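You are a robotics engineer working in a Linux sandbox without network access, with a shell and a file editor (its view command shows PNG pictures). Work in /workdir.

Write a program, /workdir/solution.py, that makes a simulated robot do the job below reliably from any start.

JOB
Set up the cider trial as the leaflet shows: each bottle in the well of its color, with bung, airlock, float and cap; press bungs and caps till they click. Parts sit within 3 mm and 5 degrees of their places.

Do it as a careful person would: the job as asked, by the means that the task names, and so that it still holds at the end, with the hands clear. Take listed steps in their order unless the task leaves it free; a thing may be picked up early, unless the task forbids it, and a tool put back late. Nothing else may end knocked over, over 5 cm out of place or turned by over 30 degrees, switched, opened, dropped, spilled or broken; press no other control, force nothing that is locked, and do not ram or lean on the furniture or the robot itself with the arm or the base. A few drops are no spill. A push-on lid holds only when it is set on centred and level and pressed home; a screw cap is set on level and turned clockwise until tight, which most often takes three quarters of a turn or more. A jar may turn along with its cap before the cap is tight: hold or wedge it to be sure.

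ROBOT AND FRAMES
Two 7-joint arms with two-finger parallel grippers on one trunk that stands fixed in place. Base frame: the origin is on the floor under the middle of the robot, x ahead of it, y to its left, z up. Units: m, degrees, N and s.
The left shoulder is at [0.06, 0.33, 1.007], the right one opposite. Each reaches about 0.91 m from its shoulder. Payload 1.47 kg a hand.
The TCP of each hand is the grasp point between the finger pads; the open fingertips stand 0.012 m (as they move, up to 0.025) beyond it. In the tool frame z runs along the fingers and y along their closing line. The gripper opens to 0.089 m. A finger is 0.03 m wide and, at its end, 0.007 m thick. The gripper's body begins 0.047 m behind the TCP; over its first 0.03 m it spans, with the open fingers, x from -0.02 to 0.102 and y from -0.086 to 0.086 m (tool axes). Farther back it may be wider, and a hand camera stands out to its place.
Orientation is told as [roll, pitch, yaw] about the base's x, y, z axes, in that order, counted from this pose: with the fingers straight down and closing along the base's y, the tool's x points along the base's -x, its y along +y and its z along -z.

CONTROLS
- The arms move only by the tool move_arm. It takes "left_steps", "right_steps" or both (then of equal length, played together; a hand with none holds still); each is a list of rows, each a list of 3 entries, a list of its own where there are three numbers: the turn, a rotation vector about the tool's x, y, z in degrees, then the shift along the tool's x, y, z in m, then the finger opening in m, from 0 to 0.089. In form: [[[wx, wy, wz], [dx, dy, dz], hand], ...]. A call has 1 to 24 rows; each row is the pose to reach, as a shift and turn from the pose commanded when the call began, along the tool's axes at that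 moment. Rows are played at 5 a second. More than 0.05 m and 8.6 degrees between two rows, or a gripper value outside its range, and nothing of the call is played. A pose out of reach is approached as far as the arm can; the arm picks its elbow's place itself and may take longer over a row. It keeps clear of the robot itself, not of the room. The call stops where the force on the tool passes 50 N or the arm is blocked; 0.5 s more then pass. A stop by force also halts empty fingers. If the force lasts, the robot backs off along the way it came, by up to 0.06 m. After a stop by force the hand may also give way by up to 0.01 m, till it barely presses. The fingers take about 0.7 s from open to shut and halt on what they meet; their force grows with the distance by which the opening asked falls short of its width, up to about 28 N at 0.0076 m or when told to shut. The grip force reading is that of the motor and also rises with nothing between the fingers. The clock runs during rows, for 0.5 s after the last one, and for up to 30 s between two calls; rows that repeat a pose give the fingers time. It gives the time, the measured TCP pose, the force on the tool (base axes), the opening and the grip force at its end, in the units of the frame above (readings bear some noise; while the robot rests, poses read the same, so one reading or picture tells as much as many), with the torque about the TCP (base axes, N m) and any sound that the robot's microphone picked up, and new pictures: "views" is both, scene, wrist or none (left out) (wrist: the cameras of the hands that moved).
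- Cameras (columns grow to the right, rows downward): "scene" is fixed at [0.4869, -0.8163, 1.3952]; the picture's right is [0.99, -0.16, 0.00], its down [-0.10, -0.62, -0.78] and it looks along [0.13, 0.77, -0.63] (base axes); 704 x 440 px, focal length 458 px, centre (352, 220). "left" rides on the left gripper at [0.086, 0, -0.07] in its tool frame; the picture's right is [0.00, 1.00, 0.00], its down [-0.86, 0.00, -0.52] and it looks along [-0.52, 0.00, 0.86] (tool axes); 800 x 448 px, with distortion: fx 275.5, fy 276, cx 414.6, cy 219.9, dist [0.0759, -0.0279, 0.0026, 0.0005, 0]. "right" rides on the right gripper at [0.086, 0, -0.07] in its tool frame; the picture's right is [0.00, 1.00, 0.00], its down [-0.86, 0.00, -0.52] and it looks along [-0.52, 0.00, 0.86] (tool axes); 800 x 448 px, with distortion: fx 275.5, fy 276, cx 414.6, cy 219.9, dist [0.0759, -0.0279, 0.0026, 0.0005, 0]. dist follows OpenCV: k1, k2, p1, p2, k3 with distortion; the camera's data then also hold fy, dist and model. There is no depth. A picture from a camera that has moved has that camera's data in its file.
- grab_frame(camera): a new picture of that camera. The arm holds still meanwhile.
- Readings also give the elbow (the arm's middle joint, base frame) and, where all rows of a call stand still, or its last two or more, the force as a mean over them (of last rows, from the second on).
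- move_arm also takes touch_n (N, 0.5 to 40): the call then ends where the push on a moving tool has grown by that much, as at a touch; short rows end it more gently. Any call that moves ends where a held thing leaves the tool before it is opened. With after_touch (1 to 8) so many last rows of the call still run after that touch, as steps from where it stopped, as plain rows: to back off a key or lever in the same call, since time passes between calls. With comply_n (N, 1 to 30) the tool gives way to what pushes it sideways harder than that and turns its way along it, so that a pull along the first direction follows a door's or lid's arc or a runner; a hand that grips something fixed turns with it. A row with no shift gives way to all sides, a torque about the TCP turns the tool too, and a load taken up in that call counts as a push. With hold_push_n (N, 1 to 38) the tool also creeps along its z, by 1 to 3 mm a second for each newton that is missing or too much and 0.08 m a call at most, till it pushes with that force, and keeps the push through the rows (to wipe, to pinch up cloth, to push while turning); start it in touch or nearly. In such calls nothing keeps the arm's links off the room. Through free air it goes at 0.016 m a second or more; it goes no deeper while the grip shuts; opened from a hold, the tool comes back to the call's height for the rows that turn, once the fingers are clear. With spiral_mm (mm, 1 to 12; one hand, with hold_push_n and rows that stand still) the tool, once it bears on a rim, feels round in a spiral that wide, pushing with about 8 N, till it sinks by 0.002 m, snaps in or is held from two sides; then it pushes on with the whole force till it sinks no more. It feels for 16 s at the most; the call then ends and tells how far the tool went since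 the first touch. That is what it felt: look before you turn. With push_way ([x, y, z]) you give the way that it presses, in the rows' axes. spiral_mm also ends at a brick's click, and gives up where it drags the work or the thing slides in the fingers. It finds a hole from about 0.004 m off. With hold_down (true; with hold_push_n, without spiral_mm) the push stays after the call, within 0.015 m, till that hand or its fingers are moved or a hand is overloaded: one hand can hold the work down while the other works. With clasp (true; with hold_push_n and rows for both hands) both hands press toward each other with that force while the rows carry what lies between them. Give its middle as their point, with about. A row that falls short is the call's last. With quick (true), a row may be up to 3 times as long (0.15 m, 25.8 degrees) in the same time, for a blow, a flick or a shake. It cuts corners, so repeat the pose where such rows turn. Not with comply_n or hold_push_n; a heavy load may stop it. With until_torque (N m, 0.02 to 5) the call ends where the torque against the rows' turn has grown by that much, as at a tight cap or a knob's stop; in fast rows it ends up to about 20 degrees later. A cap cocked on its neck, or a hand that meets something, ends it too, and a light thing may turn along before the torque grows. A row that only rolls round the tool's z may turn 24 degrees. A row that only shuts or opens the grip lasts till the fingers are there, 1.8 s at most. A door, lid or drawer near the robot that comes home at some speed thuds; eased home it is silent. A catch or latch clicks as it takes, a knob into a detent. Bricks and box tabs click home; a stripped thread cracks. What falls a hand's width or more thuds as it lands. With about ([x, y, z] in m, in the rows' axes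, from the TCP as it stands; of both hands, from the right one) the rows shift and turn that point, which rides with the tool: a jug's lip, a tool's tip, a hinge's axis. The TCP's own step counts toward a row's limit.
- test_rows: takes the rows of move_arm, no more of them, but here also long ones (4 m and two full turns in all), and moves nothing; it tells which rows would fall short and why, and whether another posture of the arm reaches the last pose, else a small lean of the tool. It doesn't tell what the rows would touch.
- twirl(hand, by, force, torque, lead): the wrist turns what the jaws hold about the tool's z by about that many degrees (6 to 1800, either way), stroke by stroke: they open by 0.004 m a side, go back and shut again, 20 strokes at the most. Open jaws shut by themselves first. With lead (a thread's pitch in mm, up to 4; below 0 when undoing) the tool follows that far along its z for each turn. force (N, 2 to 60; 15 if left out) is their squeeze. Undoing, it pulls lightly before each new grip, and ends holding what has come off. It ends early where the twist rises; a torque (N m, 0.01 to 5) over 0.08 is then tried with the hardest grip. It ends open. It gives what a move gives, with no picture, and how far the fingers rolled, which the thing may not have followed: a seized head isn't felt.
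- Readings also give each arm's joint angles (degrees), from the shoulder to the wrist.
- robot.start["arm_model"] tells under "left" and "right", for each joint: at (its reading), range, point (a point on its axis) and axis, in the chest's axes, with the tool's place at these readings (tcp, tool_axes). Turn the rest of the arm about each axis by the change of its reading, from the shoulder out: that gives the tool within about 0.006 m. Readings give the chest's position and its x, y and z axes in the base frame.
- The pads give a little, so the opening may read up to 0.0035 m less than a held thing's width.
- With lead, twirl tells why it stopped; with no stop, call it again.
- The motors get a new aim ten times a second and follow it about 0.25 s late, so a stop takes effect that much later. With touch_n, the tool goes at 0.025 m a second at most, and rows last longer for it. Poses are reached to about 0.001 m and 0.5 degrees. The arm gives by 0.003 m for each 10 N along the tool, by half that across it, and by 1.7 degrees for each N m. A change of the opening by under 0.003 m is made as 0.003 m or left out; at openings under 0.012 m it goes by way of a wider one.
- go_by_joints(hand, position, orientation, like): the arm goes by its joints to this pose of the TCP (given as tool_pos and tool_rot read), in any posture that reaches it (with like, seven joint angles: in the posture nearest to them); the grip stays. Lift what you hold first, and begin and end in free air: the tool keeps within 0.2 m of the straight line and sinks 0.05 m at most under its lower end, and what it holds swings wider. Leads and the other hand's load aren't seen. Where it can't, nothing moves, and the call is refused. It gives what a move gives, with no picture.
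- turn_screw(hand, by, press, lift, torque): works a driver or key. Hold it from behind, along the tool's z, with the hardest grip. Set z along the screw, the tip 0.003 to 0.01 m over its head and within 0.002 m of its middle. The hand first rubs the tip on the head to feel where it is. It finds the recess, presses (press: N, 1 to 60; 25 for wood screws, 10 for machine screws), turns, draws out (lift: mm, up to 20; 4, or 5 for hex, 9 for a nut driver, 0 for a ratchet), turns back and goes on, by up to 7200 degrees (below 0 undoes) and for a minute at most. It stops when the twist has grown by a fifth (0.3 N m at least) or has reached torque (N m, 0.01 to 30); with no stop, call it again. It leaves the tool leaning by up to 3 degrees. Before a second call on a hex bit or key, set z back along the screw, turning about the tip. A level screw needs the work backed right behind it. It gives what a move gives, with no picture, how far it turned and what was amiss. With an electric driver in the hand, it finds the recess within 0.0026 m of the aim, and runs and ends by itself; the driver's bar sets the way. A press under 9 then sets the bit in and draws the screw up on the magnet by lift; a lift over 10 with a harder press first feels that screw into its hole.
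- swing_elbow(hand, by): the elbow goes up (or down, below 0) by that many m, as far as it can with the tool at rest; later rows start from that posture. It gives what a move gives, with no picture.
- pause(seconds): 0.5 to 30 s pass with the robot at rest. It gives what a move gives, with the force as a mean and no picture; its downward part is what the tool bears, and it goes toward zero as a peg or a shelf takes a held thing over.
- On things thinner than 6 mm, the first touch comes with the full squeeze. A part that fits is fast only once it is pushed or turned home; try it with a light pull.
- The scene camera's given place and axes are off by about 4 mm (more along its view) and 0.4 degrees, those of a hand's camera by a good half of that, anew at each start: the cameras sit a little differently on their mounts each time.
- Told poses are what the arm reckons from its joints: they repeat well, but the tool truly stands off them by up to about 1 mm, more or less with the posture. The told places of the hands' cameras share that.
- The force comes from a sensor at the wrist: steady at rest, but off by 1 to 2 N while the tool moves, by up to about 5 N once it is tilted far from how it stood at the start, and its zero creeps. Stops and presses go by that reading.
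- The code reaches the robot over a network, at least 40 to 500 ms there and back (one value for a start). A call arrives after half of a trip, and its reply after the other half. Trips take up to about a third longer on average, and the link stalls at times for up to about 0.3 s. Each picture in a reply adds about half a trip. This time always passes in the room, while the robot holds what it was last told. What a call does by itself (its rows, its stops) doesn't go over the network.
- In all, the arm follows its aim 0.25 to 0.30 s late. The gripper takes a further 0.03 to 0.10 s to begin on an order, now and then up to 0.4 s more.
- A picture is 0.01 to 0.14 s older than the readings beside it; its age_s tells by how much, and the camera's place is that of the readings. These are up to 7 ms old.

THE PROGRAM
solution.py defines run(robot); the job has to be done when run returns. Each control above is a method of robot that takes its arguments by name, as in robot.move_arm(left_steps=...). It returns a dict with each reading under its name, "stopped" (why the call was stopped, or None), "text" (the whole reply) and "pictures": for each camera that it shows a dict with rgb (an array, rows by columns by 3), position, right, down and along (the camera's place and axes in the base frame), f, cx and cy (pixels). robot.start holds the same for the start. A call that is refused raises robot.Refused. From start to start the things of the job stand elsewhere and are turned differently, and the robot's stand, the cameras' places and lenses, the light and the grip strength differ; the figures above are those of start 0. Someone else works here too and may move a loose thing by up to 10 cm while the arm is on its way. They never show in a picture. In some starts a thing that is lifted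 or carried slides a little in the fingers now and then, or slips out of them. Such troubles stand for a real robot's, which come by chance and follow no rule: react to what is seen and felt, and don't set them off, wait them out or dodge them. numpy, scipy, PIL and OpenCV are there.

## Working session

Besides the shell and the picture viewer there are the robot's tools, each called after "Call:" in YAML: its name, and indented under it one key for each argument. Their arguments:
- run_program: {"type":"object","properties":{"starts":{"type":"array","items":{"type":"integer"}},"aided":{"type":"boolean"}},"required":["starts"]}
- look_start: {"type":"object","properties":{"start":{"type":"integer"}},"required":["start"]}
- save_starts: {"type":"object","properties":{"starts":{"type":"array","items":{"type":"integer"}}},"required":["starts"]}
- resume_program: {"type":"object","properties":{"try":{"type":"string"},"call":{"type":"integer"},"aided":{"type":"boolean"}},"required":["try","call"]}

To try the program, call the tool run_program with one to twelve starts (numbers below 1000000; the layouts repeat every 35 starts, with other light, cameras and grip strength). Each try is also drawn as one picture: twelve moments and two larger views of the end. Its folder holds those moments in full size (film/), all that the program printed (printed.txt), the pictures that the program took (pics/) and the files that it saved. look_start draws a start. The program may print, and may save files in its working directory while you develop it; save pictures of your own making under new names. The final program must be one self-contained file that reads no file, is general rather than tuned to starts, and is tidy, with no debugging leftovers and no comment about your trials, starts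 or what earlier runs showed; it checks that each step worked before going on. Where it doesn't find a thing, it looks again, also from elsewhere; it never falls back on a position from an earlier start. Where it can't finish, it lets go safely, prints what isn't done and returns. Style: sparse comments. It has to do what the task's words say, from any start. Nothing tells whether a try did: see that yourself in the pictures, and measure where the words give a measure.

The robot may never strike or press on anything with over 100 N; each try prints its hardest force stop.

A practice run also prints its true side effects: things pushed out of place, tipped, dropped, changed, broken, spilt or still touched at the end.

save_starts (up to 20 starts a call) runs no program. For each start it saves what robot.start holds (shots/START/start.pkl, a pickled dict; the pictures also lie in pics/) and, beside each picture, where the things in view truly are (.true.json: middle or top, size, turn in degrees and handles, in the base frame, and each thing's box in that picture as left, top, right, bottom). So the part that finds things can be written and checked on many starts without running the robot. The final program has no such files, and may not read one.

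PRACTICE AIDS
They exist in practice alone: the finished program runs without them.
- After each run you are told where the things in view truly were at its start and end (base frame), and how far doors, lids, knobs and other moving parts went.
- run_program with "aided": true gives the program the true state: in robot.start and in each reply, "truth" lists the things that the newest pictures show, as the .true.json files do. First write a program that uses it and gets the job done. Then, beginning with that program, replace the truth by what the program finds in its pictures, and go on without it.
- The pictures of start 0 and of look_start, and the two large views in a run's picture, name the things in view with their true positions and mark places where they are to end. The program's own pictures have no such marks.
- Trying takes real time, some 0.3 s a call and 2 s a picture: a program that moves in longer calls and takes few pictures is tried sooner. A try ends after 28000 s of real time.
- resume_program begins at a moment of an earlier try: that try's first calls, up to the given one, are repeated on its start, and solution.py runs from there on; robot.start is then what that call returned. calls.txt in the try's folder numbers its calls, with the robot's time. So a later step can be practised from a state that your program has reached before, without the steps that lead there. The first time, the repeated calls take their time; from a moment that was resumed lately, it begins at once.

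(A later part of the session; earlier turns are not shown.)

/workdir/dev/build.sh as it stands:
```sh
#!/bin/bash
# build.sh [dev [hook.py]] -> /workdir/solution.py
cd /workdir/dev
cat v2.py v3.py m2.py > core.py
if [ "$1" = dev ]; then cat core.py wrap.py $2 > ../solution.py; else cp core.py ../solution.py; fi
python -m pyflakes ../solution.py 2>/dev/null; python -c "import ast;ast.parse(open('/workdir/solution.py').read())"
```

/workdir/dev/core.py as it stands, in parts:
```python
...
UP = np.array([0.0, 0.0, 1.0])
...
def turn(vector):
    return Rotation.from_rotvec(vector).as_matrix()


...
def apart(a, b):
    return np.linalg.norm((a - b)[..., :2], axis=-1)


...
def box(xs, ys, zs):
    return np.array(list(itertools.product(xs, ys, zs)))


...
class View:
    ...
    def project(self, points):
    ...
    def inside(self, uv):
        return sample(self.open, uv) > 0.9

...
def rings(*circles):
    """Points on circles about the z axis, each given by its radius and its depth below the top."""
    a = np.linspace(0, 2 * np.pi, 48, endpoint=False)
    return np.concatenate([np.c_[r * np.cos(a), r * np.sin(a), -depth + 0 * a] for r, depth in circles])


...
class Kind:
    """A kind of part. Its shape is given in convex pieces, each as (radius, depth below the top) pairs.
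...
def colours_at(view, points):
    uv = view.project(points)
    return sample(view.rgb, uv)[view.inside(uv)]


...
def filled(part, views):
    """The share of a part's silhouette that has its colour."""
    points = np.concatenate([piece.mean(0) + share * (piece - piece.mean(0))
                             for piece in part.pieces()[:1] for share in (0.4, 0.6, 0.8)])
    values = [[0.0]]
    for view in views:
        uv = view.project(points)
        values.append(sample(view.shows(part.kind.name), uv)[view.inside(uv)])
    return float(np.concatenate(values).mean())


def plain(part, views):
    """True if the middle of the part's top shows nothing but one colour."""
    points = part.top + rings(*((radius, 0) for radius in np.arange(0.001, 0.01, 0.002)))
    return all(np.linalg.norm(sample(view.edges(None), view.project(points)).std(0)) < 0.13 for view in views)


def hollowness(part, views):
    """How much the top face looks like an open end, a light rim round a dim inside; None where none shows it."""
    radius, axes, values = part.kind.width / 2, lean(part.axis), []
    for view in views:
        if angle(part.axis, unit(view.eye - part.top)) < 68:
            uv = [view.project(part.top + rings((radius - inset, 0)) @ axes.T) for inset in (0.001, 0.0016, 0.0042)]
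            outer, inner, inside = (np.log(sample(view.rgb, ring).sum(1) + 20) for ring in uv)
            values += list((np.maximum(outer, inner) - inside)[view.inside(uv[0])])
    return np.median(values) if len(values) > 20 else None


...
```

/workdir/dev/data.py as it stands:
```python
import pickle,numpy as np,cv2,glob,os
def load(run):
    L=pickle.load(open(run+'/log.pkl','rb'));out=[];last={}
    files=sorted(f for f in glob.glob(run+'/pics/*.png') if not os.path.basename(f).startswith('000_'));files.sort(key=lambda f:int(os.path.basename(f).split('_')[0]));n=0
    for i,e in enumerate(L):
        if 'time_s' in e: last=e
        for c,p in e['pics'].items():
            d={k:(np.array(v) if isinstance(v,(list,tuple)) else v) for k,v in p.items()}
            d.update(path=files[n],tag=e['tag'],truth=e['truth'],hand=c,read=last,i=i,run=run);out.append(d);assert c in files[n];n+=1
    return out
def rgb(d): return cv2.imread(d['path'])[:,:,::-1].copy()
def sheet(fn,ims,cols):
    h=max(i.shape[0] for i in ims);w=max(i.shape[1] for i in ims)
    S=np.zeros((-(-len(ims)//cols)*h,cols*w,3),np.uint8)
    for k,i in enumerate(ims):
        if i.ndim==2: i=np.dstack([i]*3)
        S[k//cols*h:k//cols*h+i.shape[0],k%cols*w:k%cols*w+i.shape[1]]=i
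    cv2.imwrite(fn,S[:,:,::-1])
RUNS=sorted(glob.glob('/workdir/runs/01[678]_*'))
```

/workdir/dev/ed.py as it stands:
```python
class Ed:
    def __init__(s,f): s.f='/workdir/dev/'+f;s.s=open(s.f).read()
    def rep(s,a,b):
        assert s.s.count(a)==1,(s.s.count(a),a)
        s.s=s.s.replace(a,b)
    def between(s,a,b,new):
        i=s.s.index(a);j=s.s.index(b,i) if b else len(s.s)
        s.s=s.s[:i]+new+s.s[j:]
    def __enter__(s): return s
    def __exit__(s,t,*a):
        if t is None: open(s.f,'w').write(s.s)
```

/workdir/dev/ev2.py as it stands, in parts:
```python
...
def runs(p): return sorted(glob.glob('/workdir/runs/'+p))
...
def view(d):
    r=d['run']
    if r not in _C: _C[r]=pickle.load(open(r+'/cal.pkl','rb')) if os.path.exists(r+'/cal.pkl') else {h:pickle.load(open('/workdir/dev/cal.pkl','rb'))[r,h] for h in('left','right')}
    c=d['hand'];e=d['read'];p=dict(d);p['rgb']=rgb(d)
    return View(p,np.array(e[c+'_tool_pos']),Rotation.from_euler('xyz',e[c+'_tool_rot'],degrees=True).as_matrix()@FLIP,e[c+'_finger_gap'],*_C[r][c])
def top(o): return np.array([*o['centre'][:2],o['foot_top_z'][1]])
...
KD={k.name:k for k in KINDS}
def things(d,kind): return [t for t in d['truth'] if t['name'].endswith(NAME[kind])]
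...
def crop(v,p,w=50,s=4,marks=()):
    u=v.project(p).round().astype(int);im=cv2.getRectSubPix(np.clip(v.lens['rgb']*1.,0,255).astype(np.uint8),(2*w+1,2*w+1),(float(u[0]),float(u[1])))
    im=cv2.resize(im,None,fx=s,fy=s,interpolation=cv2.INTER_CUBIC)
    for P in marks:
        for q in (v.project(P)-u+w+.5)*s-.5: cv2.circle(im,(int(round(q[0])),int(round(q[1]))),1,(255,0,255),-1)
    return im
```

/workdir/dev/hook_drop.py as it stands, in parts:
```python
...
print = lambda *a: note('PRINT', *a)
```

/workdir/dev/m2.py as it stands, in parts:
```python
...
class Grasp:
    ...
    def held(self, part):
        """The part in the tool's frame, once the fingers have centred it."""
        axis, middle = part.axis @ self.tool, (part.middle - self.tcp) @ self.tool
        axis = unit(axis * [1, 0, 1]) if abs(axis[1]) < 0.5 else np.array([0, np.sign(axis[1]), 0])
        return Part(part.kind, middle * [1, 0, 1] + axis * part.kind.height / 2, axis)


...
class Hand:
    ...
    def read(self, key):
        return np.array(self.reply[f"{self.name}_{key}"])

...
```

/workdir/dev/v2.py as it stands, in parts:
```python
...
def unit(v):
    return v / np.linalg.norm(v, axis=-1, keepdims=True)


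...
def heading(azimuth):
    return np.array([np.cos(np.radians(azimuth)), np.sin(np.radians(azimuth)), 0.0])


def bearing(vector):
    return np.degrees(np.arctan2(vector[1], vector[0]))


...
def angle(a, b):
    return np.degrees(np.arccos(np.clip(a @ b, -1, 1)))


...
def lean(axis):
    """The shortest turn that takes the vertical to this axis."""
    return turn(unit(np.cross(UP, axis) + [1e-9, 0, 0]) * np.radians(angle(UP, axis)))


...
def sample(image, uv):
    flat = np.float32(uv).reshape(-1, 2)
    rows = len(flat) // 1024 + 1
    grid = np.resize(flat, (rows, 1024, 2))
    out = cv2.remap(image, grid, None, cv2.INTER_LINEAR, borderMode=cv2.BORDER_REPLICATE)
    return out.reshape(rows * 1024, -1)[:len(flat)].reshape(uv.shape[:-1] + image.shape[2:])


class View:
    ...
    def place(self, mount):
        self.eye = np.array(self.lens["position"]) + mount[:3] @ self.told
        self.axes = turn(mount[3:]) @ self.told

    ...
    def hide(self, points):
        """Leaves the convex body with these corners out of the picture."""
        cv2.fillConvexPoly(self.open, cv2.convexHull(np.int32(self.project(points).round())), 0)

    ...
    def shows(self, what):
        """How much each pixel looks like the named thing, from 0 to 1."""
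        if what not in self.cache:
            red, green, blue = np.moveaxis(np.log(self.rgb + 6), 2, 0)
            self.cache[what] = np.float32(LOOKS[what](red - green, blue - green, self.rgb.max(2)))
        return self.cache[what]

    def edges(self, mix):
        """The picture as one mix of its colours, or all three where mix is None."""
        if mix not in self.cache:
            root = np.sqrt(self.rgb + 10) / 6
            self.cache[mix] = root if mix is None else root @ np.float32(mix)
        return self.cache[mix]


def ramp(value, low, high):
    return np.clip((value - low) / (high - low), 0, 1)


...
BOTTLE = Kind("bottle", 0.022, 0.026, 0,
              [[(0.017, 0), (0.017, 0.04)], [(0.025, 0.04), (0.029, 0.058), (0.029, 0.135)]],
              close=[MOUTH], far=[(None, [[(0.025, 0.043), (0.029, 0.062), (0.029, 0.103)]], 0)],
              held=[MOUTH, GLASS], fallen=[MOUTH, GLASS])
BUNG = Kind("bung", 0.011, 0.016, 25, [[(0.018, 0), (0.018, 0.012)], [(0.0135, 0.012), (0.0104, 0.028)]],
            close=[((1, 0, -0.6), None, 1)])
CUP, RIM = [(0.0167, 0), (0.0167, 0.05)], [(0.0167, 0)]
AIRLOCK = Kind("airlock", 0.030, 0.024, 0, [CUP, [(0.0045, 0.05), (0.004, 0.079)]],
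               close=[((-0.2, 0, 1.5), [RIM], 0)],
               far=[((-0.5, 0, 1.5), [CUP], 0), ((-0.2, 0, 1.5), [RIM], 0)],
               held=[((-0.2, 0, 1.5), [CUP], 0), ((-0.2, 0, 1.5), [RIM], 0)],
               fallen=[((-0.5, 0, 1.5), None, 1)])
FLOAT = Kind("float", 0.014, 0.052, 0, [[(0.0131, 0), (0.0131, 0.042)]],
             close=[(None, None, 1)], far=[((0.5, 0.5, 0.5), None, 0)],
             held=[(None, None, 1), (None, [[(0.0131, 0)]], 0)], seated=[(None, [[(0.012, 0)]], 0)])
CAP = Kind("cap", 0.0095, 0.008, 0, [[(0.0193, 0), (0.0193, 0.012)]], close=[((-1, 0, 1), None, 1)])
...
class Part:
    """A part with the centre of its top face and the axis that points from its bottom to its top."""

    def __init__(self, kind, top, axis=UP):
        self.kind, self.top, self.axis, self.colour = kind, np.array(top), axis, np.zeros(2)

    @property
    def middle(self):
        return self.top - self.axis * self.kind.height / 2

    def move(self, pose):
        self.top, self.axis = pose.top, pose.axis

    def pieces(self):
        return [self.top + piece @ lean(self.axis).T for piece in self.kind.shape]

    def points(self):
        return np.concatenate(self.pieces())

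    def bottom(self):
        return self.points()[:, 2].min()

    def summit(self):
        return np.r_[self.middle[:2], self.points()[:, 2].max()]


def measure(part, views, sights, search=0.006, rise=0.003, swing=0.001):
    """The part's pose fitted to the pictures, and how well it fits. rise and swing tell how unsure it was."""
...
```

View /workdir/pics/a.png

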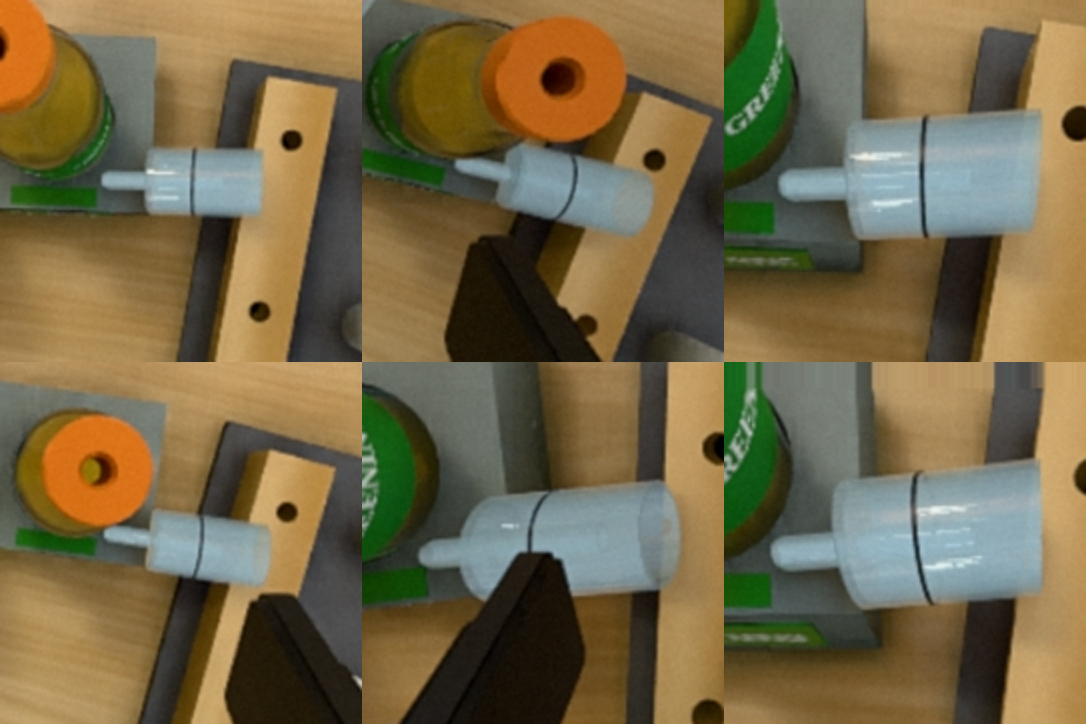

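```bash
cd /workdir/dev; cat > t20.py <<'E'
from ev2 import *
A={k:[] for k in('airlock','float','block','board')}
for r in runs('02[123]*')+runs('018*'):
    D=load(r);row={k:[] for k in A}
    for d in D:
        if not d['truth']: continue
        tg=d['tag']
        for k in('airlock','float'):
            if k in tg and ('pick' in tg or 'look' in tg or 'over' in tg) and len(row[k])<4:
                v=view(d);T=[t for t in things(d,k) if t['tilt']<5 and t['centre'][2]<.82]
                if not T: continue
                t=min(T,key=lambda t:apart(np.array(t['centre']),v.eye));P=top(t)+rings(*[(.009,z) for z in(.005,.015,.025,.035)])
                c=colours_at(v,P)
                if len(c)>100: row[k].append(c)
        if 'bottle' in tg and len(row['block'])<4 and things(d,'block'):
            v=view(d);t=things(d,'block')[0];P=top(t)+box([-.0425,.0425,-.128,.128],np.linspace(-.03,.03,9),[0])@turn(np.radians(t['yaw'])*UP).T
            c=colours_at(v,P)
            if len(c)>20: row['block'].append(c)
    s=os.path.basename(r).ljust(12)
    for k in('airlock','float','block'):
        if row[k]:
            c=np.concatenate(row[k]);L=np.log(c+6);R,B,V=L[:,0]-L[:,1],L[:,2]-L[:,1],c.max(1)
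            s+=' | %s r %.2f b %.2f b-r %.2f %.2f v %3d %3d'%(k[:2],np.median(R),np.median(B),*np.percentile(B-R,[15,50]),*np.percentile(V,[15,50]))
    print(s)
E
python t20.py
```

```text
021_start22  | ai r 0.02 b 0.00 b-r -0.11 -0.01 v 112 120 | fl r 0.02 b 0.01 b-r -0.04 -0.00 v 174 199 | bl r -0.03 b -0.03 b-r -0.06 -0.01 v 112 120
021_start3   | ai r -0.02 b 0.04 b-r 0.03 0.07 v 151 164 | fl r -0.00 b 0.03 b-r -0.00 0.03 v 176 207 | bl r -0.05 b -0.03 b-r -0.03 0.01 v 100 129
022_start1   | ai r 0.02 b -0.05 b-r -0.17 -0.07 v  98 121 | fl r 0.02 b -0.04 b-r -0.08 -0.06 v 161 187 | bl r -0.05 b -0.07 b-r -1.16 -0.02 v  74 103
022_start22  | ai r 0.00 b 0.02 b-r -0.06 0.01 v 118 127 | fl r 0.02 b 0.01 b-r -0.02 -0.00 v 160 189 | bl r -0.04 b -0.02 b-r -0.04 0.01 v 114 126
022_start3   | ai r -0.01 b 0.04 b-r 0.01 0.05 v 136 142 | fl r -0.00 b 0.03 b-r -0.01 0.03 v 180 222 | bl r -0.04 b -0.04 b-r -0.07 -0.00 v  95 122
022_start5   | ai r 0.01 b -0.02 b-r -0.08 -0.03 v 119 127 | fl r 0.02 b -0.03 b-r -0.06 -0.04 v 168 190 | bl r -0.03 b -0.06 b-r -0.07 -0.03 v 103 126
023_start11  | ai r 0.02 b -0.04 b-r -0.13 -0.06 v 121 128 | fl r 0.02 b -0.02 b-r -0.05 -0.03 v 157 191 | bl r -0.04 b -0.07 b-r -0.06 -0.03 v 110 127
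023_start13  | ai r 0.02 b -0.05 b-r -0.16 -0.07 v 124 134 | fl r 0.03 b -0.07 b-r -0.12 -0.10 v 160 190 | bl r -0.02 b -0.11 b-r -0.97 -0.09 v 101 129
023_start15  | ai r 0.03 b -0.04 b-r -0.11 -0.06 v 129 137 | fl r 0.02 b -0.04 b-r -0.08 -0.06 v 172 195 | bl r -0.02 b -0.08 b-r -0.11 -0.05 v  96 119
023_start2   | ai r -0.00 b -0.01 b-r -0.07 -0.01 v 121 130 | fl r 0.01 b -0.00 b-r -0.04 -0.01 v 171 193 | bl r -0.07 b -0.04 b-r -0.01 0.03 v 114 132
023_start4   | ai r 0.01 b -0.03 b-r -0.24 -0.05 v 113 129 | fl r 0.00 b -0.01 b-r -0.06 -0.01 v 165 215 | bl r -0.03 b -0.08 b-r -0.18 -0.05 v  98 118
023_start6   | ai r 0.02 b -0.03 b-r -0.09 -0.05 v 123 137 | fl r 0.01 b -0.02 b-r -0.05 -0.03 v 158 192 | bl r -0.01 b -0.09 b-r -0.37 -0.07 v 103 130
023_start7   | ai r 0.03 b -0.04 b-r -0.25 -0.07 v 115 127 | fl r 0.01 b -0.01 b-r -0.05 -0.02 v 162 202 | bl r -0.03 b -0.06 b-r -0.08 -0.03 v  93 124
023_start9   | ai r -0.02 b -0.01 b-r -0.12 0.01 v 133 145 | fl r 0.02 b -0.02 b-r -0.06 -0.04 v 164 186 | bl r -0.04 b -0.05 b-r -0.06 -0.01 v  97 128
018_start10  | bl r -0.05 b -0.04 b-r -0.03 0.01 v 107 129
018_start11  | bl r -0.05 b -0.06 b-r -0.06 -0.01 v 110 129
018_start12  | bl r -0.04 b -0.06 b-r -0.05 -0.02 v  97 128
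018_start13  | bl r -0.02 b -0.11 b-r -1.64 -0.09 v 104 114
018_start14  | bl r -0.02 b -0.10 b-r -0.90 -0.07 v 103 118
018_start15  | bl r -0.03 b -0.06 b-r -0.05 -0.03 v 121 129
018_start16  | bl r -0.04 b -0.05 b-r -0.04 -0.00 v 105 126
018_start17  | bl r -0.09 b -0.02 b-r -1.39 0.08 v 111 131
018_start18  | bl r -0.02 b -0.10 b-r -2.03 -0.08 v  94 114
018_start19  | bl r -0.05 b -0.05 b-r -0.05 -0.00 v  97 119
018_start8   | bl r -0.06 b -0.03 b-r -1.06 0.03 v 104 125
018_start9   | bl r -0.05 b -0.03 b-r -0.01 0.02 v 114 135
```

```bash
cd /workdir/dev; cat > t21.py <<'E'
from ev2 import *
O=[];
for r in runs('023*'):
    D=load(r)
    for k in('float','cap'):
        seen={}
        for d in D:
            if not d['truth'] or not d['tag'].endswith(k) or d['tag'].startswith('search'): continue
            v=view(d)
            for t in things(d,k):
                c=np.array(t['centre'])
                if t['tilt']>20 and c[2]<.8 and np.linalg.norm(v.eye-c)<.22 and v.inside(v.project(c[None]))[0]:
                    key=(k,tuple(c.round(2)));seen.setdefault(key,[]).append((v,c,t['tilt'],d['tag']))
        for key,L in list(seen.items())[:2]:
            print(os.path.basename(r),key[0],L[0][1:],len(L))
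            for v,c,_,_ in L[:4]: O.append(crop(v,c,int(9/np.linalg.norm(v.eye-c)),80/int(9/np.linalg.norm(v.eye-c))))
sheet('/workdir/pics/a.png',O[:42],7)
E
python t21.py
```

```text
023_start15 float (array([ 0.66 , -0.374,  0.761]), 90, 'examine float') 4
023_start15 float (array([ 0.618, -0.172,  0.753]), 90, 'pick float') 19
023_start4 cap (array([ 0.668, -0.082,  0.746]), 180, 'examine cap') 4
023_start4 cap (array([ 0.654, -0.138,  0.746]), 180, 'pick cap') 3
023_start6 float (array([ 0.627, -0.195,  0.753]), 90, 'examine float') 4
023_start6 float (array([ 0.612, -0.118,  0.753]), 90, 'pick float') 21
023_start7 float (array([ 0.664, -0.225,  0.753]), 90, 'examine float') 15
023_start9 float (array([ 0.641, -0.009,  0.758]), 105, 'examine float') 4
```

View /workdir/pics/a.png

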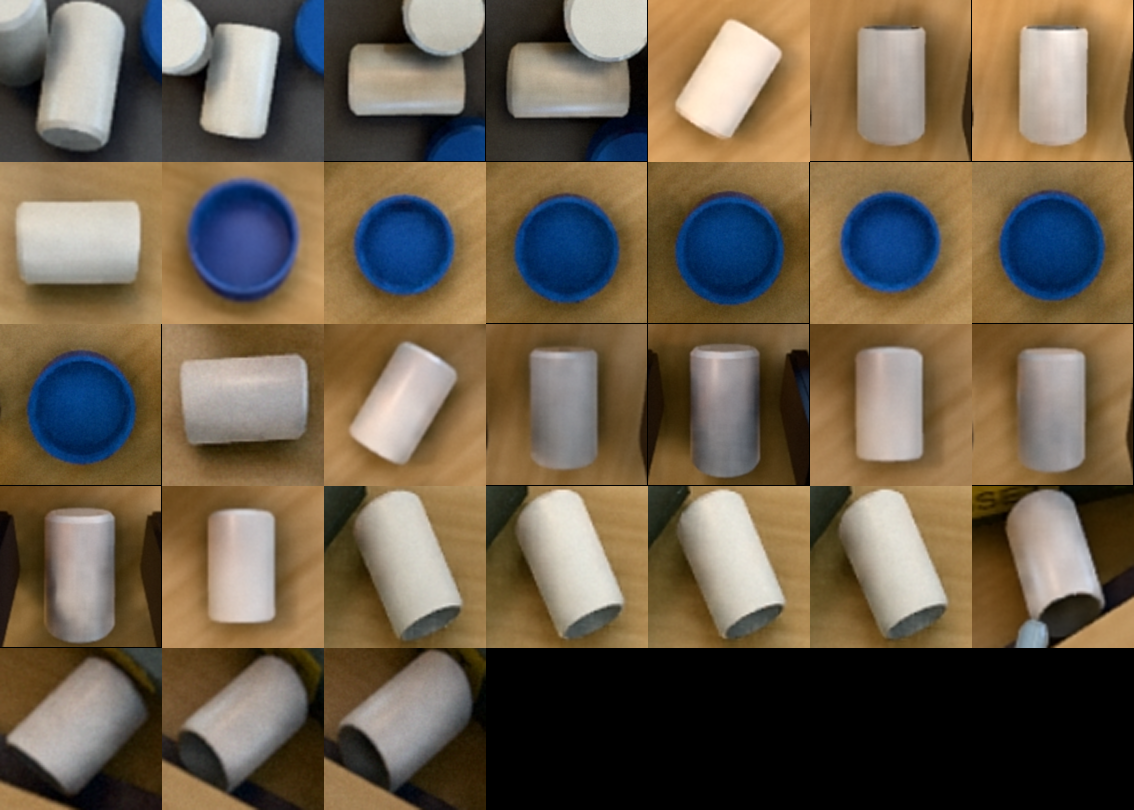

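```bash
cd /workdir/dev; cp v2.py v2_old.py; cp v3.py v3_old.py; cp m2.py m2_old.py; python - <<'E'
from ed import Ed
with Ed('v2.py') as e:
    e.rep('''[CUP, [(0.0045, 0.05), (0.004, 0.079)]],''','''[[(0.0167, 0), (0.0167, 0.055)], [(0.0045, 0.055), (0.004, 0.079)]],''')
    e.rep('''fallen=[((-0.5, 0, 1.5), None, 1)])''','''fallen=[(None, None, 1)])''')
    e.rep('''    def move(self, pose):''','''    @property
    def body(self):
        """The middle of the piece by which the part is held."""
        return self.top + self.axis * self.kind.shape[0][-1, 2] / 2

    def flipped(self):
        return Part(self.kind, self.top - self.axis * self.kind.height, -self.axis)

    def move(self, pose):''')
E
cat > v3.py <<'E'


def standing(part):
    return abs(part.axis[2]) > 0.8


def sloped(azimuth, slope):
    return heading(azimuth) * np.cos(np.radians(slope)) + UP * np.sin(np.radians(slope))


def placed(kind, place, axis, floor):
    """A part with this axis that touches the floor, with its body over the place."""
    part = Part(kind, np.zeros(3), axis)
    return Part(kind, np.r_[(place - part.body)[:2], floor - part.bottom()], axis)


def resting(kind, place, axis, floor):
    """The same, once it has settled from that axis."""
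    stays = abs(axis[2]) > 0.8 and kind is not AIRLOCK
    return placed(kind, place, UP * np.sign(axis[2]) if stays else sloped(bearing(axis), kind.slope), floor)


def filled(part, views):
    """The share of a part's silhouette that has its colour."""
    points = np.concatenate([part.body + share * (part.pieces()[0] - part.body) for share in (0.4, 0.6, 0.8)])
    values = [[0.0]]
    for view in views:
        uv = view.project(points)
        values.append(sample(view.shows(part.kind.name), uv)[view.inside(uv)])
    return float(np.concatenate(values).mean())


def plain(part, views):
    """True if the middle of the part's top shows nothing but one colour."""
    points = part.top + rings(*((radius, 0) for radius in np.arange(0.001, 0.01, 0.002)))
    return all(np.linalg.norm(sample(view.edges(None), view.project(points)).std(0)) < 0.13 for view in views)


def hollowness(part, views):
    """How much the top face looks like an open end, a light rim round a dim inside; None where none shows it."""
    radius, axes, values = part.kind.width / 2, lean(part.axis), []
    for view in views:
        if angle(part.axis, unit(view.eye - part.top)) < 68:
            uv = [view.project(part.top + rings((radius - inset, 0)) @ axes.T) for inset in (0.001, 0.0016, 0.0042)]
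            outer, inner, inside = (np.log(sample(view.rgb, ring).sum(1) + 20) for ring in uv)
            values += list((np.maximum(outer, inner) - inside)[view.inside(uv[0])])
    return np.median(values) if len(values) > 20 else None


def identify(kind, views, place, floors, slopes=(0,)):
    """The pose in which a part near this place best explains the pictures, and how well it does."""
    axes = [UP] if kind in (BOTTLE, AIRLOCK) else [UP, -UP]
    if kind is not BOTTLE:
        axes += [sloped(azimuth, kind.slope + slope) for azimuth in range(0, 360, 30) for slope in slopes]
    scored = []
    for axis, floor in itertools.product(axes, floors):
        part = placed(kind, place, axis, floor)
        part, quality = measure(part, views, kind.fallen, 0.014, 0.005, 0.01 if standing(part) else 0.2)
        scored.append((quality * filled(part, views) ** 0.5, part))
    part = max(scored, key=lambda s: s[0])[1]
    part, quality = measure(part, views, kind.fallen, 0, 0.003, 0.01 if part.axis[2] > 0.999 else 0.1)
    return part, quality * filled(part, views) ** 0.5
E
./build.sh; cat > t22.py <<'E'
from ev2 import *
import time,sys
from multiprocessing import Pool
def groups(r):
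    D=load(r);G=[];prev=None
    for d in D:
        if d['tag'].startswith('examine'):
            if prev is not None and prev['tag']==d['tag'] and len(G[-1])<3: G[-1].append(d)
            else: G.append([d])
        prev=d
    return [g for g in G if len(g)==3]
def one(a):
    r,k=a;g=groups(r)[k];kind=KD[g[0]['tag'].split()[1]];V=[view(d) for d in g];mid=np.mean([v.eye for v in V],0)
    T={}
    for d in g:
        for n in KD:
            for t in things(d,n): T[n,tuple(t['centre'])]=t
    C=[t for (n,_),t in T.items() if n==kind.name and apart(np.array(t['centre']),mid)<.07 and t['centre'][2]<.85 and t['centre'][2]>.7]
    t=min(C,key=lambda t:apart(np.array(t['centre']),mid)) if C else None
    for (n,_),o in T.items():
        if o is not t and o['tilt']<5:
            for v in V:
                for piece in Part(KD[n],top(o)).pieces(): v.hide(piece)
    rng=np.random.default_rng(k);place=(np.array(t['centre']) if t else mid)+rng.uniform(-.008,.008,3)
    t0=time.time();p,s=identify(kind,V,place,[.744]);t1=time.time()
    out='%s %-7s %s | %.2f %.0fs'%(r[-11:],kind.name,'%s %3d'%(t['centre'],t['tilt']) if t else 'none',s,t1-t0)
    if s<.8:
        p,s=identify(kind,V,place,.74+np.array([.002,.012,.023,.034]),(0,-30,30) if len(sys.argv)>1 else (0,));out+=' -> %.2f %.0fs'%(s,time.time()-t1)
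    out+=' tilt %.0f'%angle(p.axis,UP)+(' err %.1f'%(1000*np.linalg.norm(p.middle-t['centre'])) if t else '')
    if kind in(FLOAT,CAP): out+=' hollow '+' '.join('-' if h is None else '%.2f'%h for h in(hollowness(p,V),hollowness(p.flipped(),V)))
    return out
if __name__=='__main__':
    jobs=[]
    for r in runs('023*'):
        seen=[]
        for k,g in enumerate(groups(r)):
            m=np.mean([d['position'] for d in g],0)
            if all(apart(m,o)>.015 for o in seen): seen.append(m);jobs.append((r,k))
    with Pool(2) as P:
        for s in P.imap(one,jobs): print(s,flush=True)
E
OMP_NUM_THREADS=1 timeout 570 python t22.py
```

```text
023_start11 bottle  [0.665, 0.339, 0.815]   0 | 0.62 0s -> 0.61 0s tilt 0 err 0.5
023_start11 bung    [0.644, 0.083, 0.754]   0 | 1.00 0s tilt 0 err 0.7
023_start11 bung    [0.733, 0.177, 0.754]   0 | 0.96 0s tilt 0 err 0.5
023_start11 float   [0.734, -0.199, 0.761]   0 | 0.74 0s -> 0.75 1s tilt 0 err 1.3 hollow -0.05 -
023_start11 cap     [0.748, -0.292, 0.78]   0 | 0.66 0s -> 0.89 1s tilt 178 err 1.1 hollow - -0.03
023_start13 bung    none | 0.03 0s -> 0.03 1s tilt 64
023_start13 airlock none | 0.23 0s -> 0.21 1s tilt 90
023_start13 airlock none | 0.23 0s -> 0.29 1s tilt 90
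023_start13 airlock none | 0.00 0s -> 0.00 2s tilt 0
023_start13 airlock [0.588, -0.298, 0.789]   0 | 0.89 0s tilt 0 err 2.8
023_start13 airlock [0.608, 0.047, 0.789]   0 | 0.90 0s tilt 0 err 1.4
023_start13 airlock [0.644, -0.129, 0.789]   0 | 0.86 0s tilt 1 err 2.3
023_start13 airlock [0.679, -0.142, 0.787]  15 | 0.50 0s -> 0.50 1s tilt 1 err 4.2
023_start13 airlock [0.625, -0.041, 0.789]   0 | 0.80 0s tilt 1 err 2.5
023_start13 float   [0.588, -0.176, 0.769]   0 | 0.58 0s -> 0.58 1s tilt 180 err 1.1 hollow - -0.01
023_start13 float   [0.579, -0.087, 0.769]   0 | 0.69 0s -> 0.68 1s tilt 179 err 0.9 hollow - -0.00
023_start13 float   [0.569, 0.002, 0.769]   0 | 0.75 0s -> 0.76 1s tilt 0 err 1.5 hollow -0.01 -
023_start13 cap     [0.504, -0.007, 0.754]   0 | 0.74 0s -> 0.77 1s tilt 0 err 1.0 hollow -0.03 -
023_start13 cap     [0.515, -0.097, 0.754]   0 | 0.66 0s -> 0.67 1s tilt 179 err 1.1 hollow - -0.01
023_start15 bung    [0.602, 0.155, 0.755]  65 | 0.92 0s tilt 67 err 0.9
023_start15 bung    [0.694, 0.107, 0.754]   0 | 0.90 0s tilt 0 err 0.9
023_start15 airlock [0.564, -0.08, 0.757]  90 | 0.75 0s -> 0.76 2s tilt 90 err 25.0
023_start15 airlock [0.737, -0.233, 0.785]  81 | 0.41 0s -> 0.94 1s tilt 82 err 0.6
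023_start15 airlock [0.737, -0.233, 0.785]  81 | 0.34 0s -> 0.94 2s tilt 81 err 0.4
023_start15 airlock none | 0.04 0s -> 0.04 2s tilt 90
023_start15 airlock none | 0.13 0s -> 0.14 1s tilt 88
023_start15 airlock none | 0.01 0s -> 0.02 2s tilt 82
023_start15 airlock [0.737, -0.233, 0.785]  81 | 0.35 0s -> 0.56 1s tilt 80 err 34.7
023_start15 airlock none | 0.05 0s -> 0.06 2s tilt 88
023_start15 airlock none | 0.18 0s -> 0.22 2s tilt 83
023_start15 airlock none | 0.22 0s -> 0.22 2s tilt 92
023_start15 airlock none | 0.01 0s -> 0.01 2s tilt 85
023_start15 airlock none | 0.02 0s -> 0.09 2s tilt 92
023_start15 airlock none | 0.01 0s -> 0.08 1s tilt 0
023_start15 airlock [0.737, -0.233, 0.785]  81 | 0.51 0s -> 0.97 1s tilt 81 err 0.4
023_start15 airlock none | 0.04 0s -> 0.04 2s tilt 93
023_start15 airlock none | 0.01 0s -> 0.01 2s tilt 77
023_start15 airlock [0.737, -0.233, 0.785]  81 | 0.45 0s -> 0.95 1s tilt 81 err 0.5
023_start15 airlock none | 0.00 0s -> 0.05 2s tilt 0
023_start15 float   [0.66, -0.374, 0.761]  90 | 0.76 0s -> 0.77 1s tilt 90 err 0.5 hollow - -
023_start15 float   [0.618, -0.172, 0.753]  90 | 0.84 0s tilt 90 err 1.3 hollow - -
023_start15 float   [0.649, 0.089, 0.753]  90 | 0.88 0s tilt 88 err 1.0 hollow - -
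023_start15 float   [0.632, -0.104, 0.753]  90 | 0.90 0s tilt 89 err 1.1 hollow - -
/023_start2 bung    [0.661, 0.253, 0.762]   0 | 1.00 0s tilt 0 err 0.7
/023_start4 bung    [0.681, -0.015, 0.755]  64 | 0.88 0s tilt 66 err 0.8
/023_start4 bung    [0.526, 0.027, 0.755]  65 | 0.93 0s tilt 67 err 1.0
/023_start4 bung    [0.738, 0.198, 0.762]   0 | 0.96 0s tilt 0 err 1.0
/023_start4 cap     [0.668, -0.082, 0.746] 180 | 0.87 0s tilt 175 err 1.8 hollow - 0.35
/023_start6 float   [0.627, -0.195, 0.753]  90 | 0.72 0s -> 0.47 1s tilt 86 err 1.8 hollow 0.07 -
/023_start7 bottle  [0.668, 0.301, 0.815]   0 | 0.63 0s -> 0.63 0s tilt 0 err 0.8
/023_start7 airlock [0.715, -0.426, 0.764]  90 | 0.97 0s tilt 90 err 1.1
/023_start7 float   [0.664, -0.225, 0.753]  90 | 0.81 0s tilt 90 err 0.9 hollow - -
/023_start7 cap     [0.63, -0.26, 0.746]   0 | 0.86 0s tilt 171 err 1.4 hollow - -0.07
/023_start9 bung    none | 0.02 0s -> 0.02 1s tilt 66
/023_start9 bung    [0.685, 0.197, 0.755]  64 | 0.95 0s tilt 65 err 1.2
/023_start9 bung    [0.736, 0.18, 0.754]   0 | 0.86 0s tilt 0 err 0.3
/023_start9 airlock none | 0.16 0s -> 0.22 1s tilt 85
/023_start9 airlock none | 0.16 0s -> 0.20 1s tilt 90
/023_start9 airlock none | 0.07 0s -> 0.10 1s tilt 89
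/023_start9 airlock [0.591, -0.288, 0.789]   0 | 0.90 0s tilt 0 err 1.9
/023_start9 airlock [0.595, -0.11, 0.789]   0 | 0.95 0s tilt 0 err 1.7
/023_start9 airlock [0.748, 0.15, 0.756]  90 | 0.94 0s tilt 91 err 1.2
/023_start9 airlock [0.59, -0.178, 0.789]   0 | 0.93 0s tilt 0 err 2.0
/023_start9 float   none | 0.00 0s -> 0.00 1s tilt 0 hollow 0.01 -
/023_start9 float   [0.524, 0.024, 0.769]   0 | 0.76 0s -> 0.74 1s tilt 0 err 1.0 hollow -0.02 -
/023_start9 float   [0.641, -0.009, 0.758] 105 | 0.63 0s -> 0.49 1s tilt 87 err 4.0 hollow - -
/023_start9 float   [0.531, -0.063, 0.769]   0 | 0.75 0s -> 0.74 1s tilt 180 err 0.7 hollow - -0.04
```

```bash
cd /workdir/dev; cat > t23.py <<'E'
from ev2 import *
H={}
for r in runs('02[123]*'):
    D=load(r)
    for d in D:
        for k in('float','cap'):
            if not d['truth'] or d['tag'] not in('pick '+k,'examine '+k): continue
            v=view(d);T=[t for t in things(d,k) if t['centre'][2]<.8 and apart(np.array(t['centre']),v.eye)<.1]
            if not T: continue
            t=min(T,key=lambda t:apart(np.array(t['centre']),v.eye));K=KD[k];c=np.array(t['centre'])
            if t['tilt']<5 or t['tilt']>175:
                p,q=measure(Part(K,top(t)),[v],K.close,.003,.001)
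                h=hollowness(p,[v])
                if h is not None and q>.5: H.setdefault((k,t['tilt']>90,d['tag'][:4]),[]).append(h)
for k,h in H.items(): print(k,len(h),np.percentile(h,[0,2,50,98,100]))
def hol(p,v):
    radius, axes = p.kind.width / 2, lean(p.axis)
    return [np.median(np.log(sample(v.rgb,v.project(p.top + rings((radius - i, 0)) @ axes.T)).sum(1)+20)) for i in(0,.0005,.001,.0016,.0025,.0042,.006,.009)]
for r,c in(('023_start7',[0.664, -0.225, 0.753]),('023_start9',[0.641, -0.009, 0.758]),('023_start15',[0.66, -0.374, 0.761]),('023_start6',[0.627, -0.195, 0.753])):
    V=[view(d) for d in load(runs(r)[0]) if d['tag']=='examine float' and apart(d['position'],np.array(c))<.12][:3]
    p,s=identify(FLOAT,V,np.array(c),.74+np.array([.002,.012]),(0,-25,25));print(r,s,filled(p,V),p.middle,p.axis)
    for e in(p,p.flipped()):
        for v in V:
            a=angle(e.axis,unit(v.eye-e.top))
            if a<78: h=np.array(hol(e,v));print('   %.0f'%a,h-h[5])
E
python t23.py
```

```text
('float', False, 'pick') 143 [-0.122 -0.09  -0.037  0.018  0.037]
('float', False, 'exam') 43 [-0.089 -0.075 -0.027  0.031  0.089]
('cap', False, 'pick') 93 [-0.099 -0.087 -0.031  0.     0.044]
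('cap', False, 'exam') 21 [-0.109 -0.109 -0.037  0.026  0.034]
('cap', True, 'exam') 3 [0.249 0.25  0.267 0.362 0.366]
('cap', True, 'pick') 45 [0.348 0.348 0.382 0.495 0.495]
023_start7 0.7736791255318279 0.8991376057818036 [ 0.664 -0.226  0.753] [-0.834 -0.551 -0.008]
   75 [ 0.221  0.195  0.152  0.118  0.091  0.    -0.067 -0.055]
023_start9 0.36978356156855113 0.5989990485017688 [ 0.641 -0.007  0.768] [0.852 0.012 0.523]
   49 [-0.664 -0.557 -0.443 -0.238 -0.097  0.     0.075  0.128]
023_start15 0.6360274219570109 0.9168486556592956 [ 0.66  -0.374  0.761] [ 0.976 -0.217  0.006]
   73 [-0.685 -0.539 -0.326 -0.159 -0.039  0.    -0.009 -0.041]
023_start6 0.5146418452873197 0.7725882125174016 [ 0.629 -0.198  0.761] [ 0.28  -0.863  0.421]
   77 [0.038 0.032 0.021 0.018 0.014 0.    0.004 0.026]
   43 [-0.577 -0.505 -0.364 -0.207 -0.036  0.     0.066  0.137]
```

```bash
cd /workdir/dev; cat > t24.py <<'E'
from t22 import *
C=[]
for r in runs('023*'):
    seen=[]
    for g in groups(r):
        m=np.mean([d['position'] for d in g],0)
        if g[0]['tag']!='examine float' or any(apart(m,o)<.015 for o in seen): continue
        seen.append(m);T=[t for d in g for t in things(d,'float') if apart(np.array(t['centre']),m)<.07 and .7<t['centre'][2]<.8]
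        if T: t=min(T,key=lambda t:apart(np.array(t['centre']),m));C.append((r,[view(d) for d in g],t))
print([t['tilt'] for _,_,t in C])
for name,shape in(('131',[[(.0131,0),(.0131,.042)]]),('1275',[[(.01275,0),(.01275,.042)]]),('1275ch',[[(.0115,0),(.01275,.0013),(.01275,.042)]]),('125ch',[[(.0112,0),(.0125,.0013),(.0125,.042)]])):
  for mix in(None,(-.5,0,1.5),(-1,0,1.5)):
    K=Kind('float',.014,.052,0,shape,close=[(mix,None,1)]);Q=[]
    for r,V,t in C:
        c=np.array(t['centre']);AX=[UP] if t['tilt']<5 else [sloped(a,90-t['tilt']) for a in range(0,360,30)]
        p,q=max((measure(Part(K,c+a*.021,a),V,K.close,0,.002,.2) for a in AX),key=lambda f:f[1]);p,q=measure(p,V,K.close,0,.002,.1);Q.append(q)
    print(name.ljust(7),str(mix).ljust(15),np.round(Q,2),np.mean(Q).round(3))
E
python t24.py
```

```text
[0, 0, 0, 0, 90, 90, 90, 90, 90, 90, 0, 105, 0]
131     None            [0.82 0.74 0.78 0.86 0.7  0.88 0.88 0.92 0.84 0.82 0.81 0.7  0.86] 0.818
131     (-0.5, 0, 1.5)  [0.89 0.7  0.71 0.85 0.72 0.9  0.89 0.87 0.87 0.81 0.83 0.66 0.89] 0.815
131     (-1, 0, 1.5)    [0.89 0.7  0.7  0.86 0.72 0.89 0.93 0.86 0.88 0.83 0.83 0.7  0.9 ] 0.822
1275    None            [0.84 0.72 0.74 0.88 0.62 0.77 0.75 0.77 0.84 0.81 0.85 0.67 0.88] 0.78
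1275    (-0.5, 0, 1.5)  [0.89 0.69 0.69 0.89 0.59 0.78 0.79 0.77 0.83 0.74 0.85 0.61 0.86] 0.767
1275    (-1, 0, 1.5)    [0.89 0.71 0.67 0.88 0.61 0.8  0.78 0.73 0.82 0.74 0.88 0.59 0.81] 0.762
1275ch  None            [0.87 0.78 0.76 0.9  0.68 0.81 0.86 0.87 0.87 0.88 0.91 0.74 0.9 ] 0.833
1275ch  (-0.5, 0, 1.5)  [0.92 0.75 0.67 0.91 0.62 0.81 0.78 0.82 0.87 0.79 0.91 0.66 0.91] 0.802
1275ch  (-1, 0, 1.5)    [0.97 0.75 0.65 0.91 0.64 0.81 0.78 0.82 0.85 0.76 0.91 0.59 0.88] 0.793
125ch   None            [0.87 0.7  0.68 0.87 0.61 0.79 0.75 0.78 0.8  0.7  0.81 0.64 0.75] 0.751
125ch   (-0.5, 0, 1.5)  [0.84 0.64 0.63 0.89 0.63 0.8  0.77 0.77 0.8  0.69 0.82 0.6  0.82] 0.746
125ch   (-1, 0, 1.5)    [0.78 0.64 0.58 0.87 0.61 0.81 0.77 0.77 0.79 0.69 0.83 0.51 0.78] 0.726
```

```bash
cd /workdir/dev; python - <<'E'
from ed import Ed
with Ed('v3.py') as e:
    e.between('def identify(','@@END@@','') if False else None
s=open('v3.py').read();s=s[:s.index('def identify(')]+'''def identify(kind, views, place, floors, slopes=(0,)):
    """The pose in which a part near this place best explains the pictures, and how well it does."""
    axes = [UP] + [-UP] * (kind is BUNG)
    azimuths = {BOTTLE: [], FLOAT: range(0, 180, 15), CAP: range(0, 180, 20)}.get(kind, range(0, 360, 20))
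    axes += [sloped(azimuth, kind.slope + slope) for azimuth in azimuths for slope in slopes]
    parts = [placed(kind, place, axis, floor) for axis in axes for floor in floors]
    for search, keep in ((0.016, 10), (0.008, 4), (0, 1)):
        fits = [measure(part, views, kind.fallen, search, 0.005, 0.001 if kind is BOTTLE else 0.15) for part in parts]
        scored = sorted(((quality * ramp(filled(part, views), 0.1, 0.55), part) for part, quality in fits), key=lambda s: -s[0])
        parts = [part for _, part in scored[:keep]]
    score, part = scored[0]
    if abs(part.axis[2]) > 0.98:
        part = measure(placed(kind, part.body, UP * np.sign(part.axis[2]), part.bottom()), views, kind.fallen, 0.003)[0]
    return part, score
'''
open('v3.py','w').write(s)
with Ed('v2.py') as e:
    e.rep('''held=[(None, None, 1), (None, [[(0.0131, 0)]], 0)], seated=[(None, [[(0.012, 0)]], 0)])''','''held=[(None, None, 1), (None, [[(0.0131, 0)]], 0)], seated=[(None, [[(0.012, 0)]], 0)])''')
with Ed('t22.py') as e:
    e.rep("if s<.8:","if 1:");e.rep("(0,-30,30) if len(sys.argv)>1 else (0,)","(0,-25,25)")
    e.rep("    return out\n","    return out if not t or s<.75 or np.linalg.norm(p.middle-t['centre'])>.0025 or abs(abs(90-angle(p.axis,UP))-abs(90-t['tilt']))>5 else 'ok'\n")
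    e.rep("print(s,flush=True)","print(s,end=' ' if s=='ok' else '\\n',flush=True)")
    e.rep("if all(apart(m,o)>.015 for o in seen)","if all(apart(m,o)>.015 for o in seen) and (m[0]<.8 and abs(m[1])<.5 or k%3==0)")
E
./build.sh; OMP_NUM_THREADS=1 timeout 570 python t22.py
```

```text
ok ok ok ok ok 023_start13 bung    none | 0.02 1s -> 0.04 5s tilt 88
023_start13 airlock none | 0.34 1s -> 0.43 6s tilt 67
023_start13 airlock none | 0.00 1s -> 0.00 8s tilt 0
023_start13 airlock [0.588, -0.298, 0.789]   0 | 0.94 1s -> 0.94 6s tilt 0 err 2.6
ok ok 023_start13 airlock [0.679, -0.142, 0.787]  15 | 0.55 1s -> 0.59 6s tilt 0 err 4.2
023_start13 airlock [0.625, -0.041, 0.789]   0 | 0.83 1s -> 0.86 6s tilt 0 err 2.9
023_start13 float   [0.588, -0.176, 0.769]   0 | 0.74 0s -> 0.74 3s tilt 0 err 1.3 hollow -0.01 -
ok ok ok ok ok ok ok ok ok 023_start15 airlock none | 0.25 1s -> 0.25 6s tilt 69
ok 023_start15 airlock none | 0.00 1s -> 0.00 7s tilt 0
023_start15 airlock none | 0.00 1s -> 0.00 7s tilt 0
023_start15 airlock none | 0.00 1s -> 0.00 7s tilt 89
023_start15 airlock none | 0.00 1s -> 0.02 7s tilt 65
ok 023_start15 airlock none | 0.19 1s -> 0.11 6s tilt 92
023_start15 airlock none | 0.00 1s -> 0.00 7s tilt 0
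ok 023_start15 airlock none | 0.30 1s -> 0.31 7s tilt 113
023_start15 airlock none | 0.23 1s -> 0.35 7s tilt 88
ok ok ok ok ok ok ok ok /023_start4 cap     [0.668, -0.082, 0.746] 180 | 0.94 0s -> 0.93 2s tilt 13 err 2.1 hollow 0.36 -
ok ok ok ok /023_start7 cap     [0.63, -0.26, 0.746]   0 | 0.88 0s -> 0.88 2s tilt 13 err 1.9 hollow -0.08 -
/023_start9 bung    none | 0.03 1s -> 0.11 5s tilt 61
ok ok /023_start9 airlock none | 0.11 1s -> 0.31 6s tilt 123
/023_start9 airlock none | 0.35 1s -> 0.37 6s tilt 82
ok ok ok ok /023_start9 float   none | 0.00 0s -> 0.00 2s tilt 0 hollow -0.01 -
ok /023_start9 float   [0.641, -0.009, 0.758] 105 | 0.71 0s -> 0.71 3s tilt 74 err 1.9 hollow 1.14 -
ok 
```

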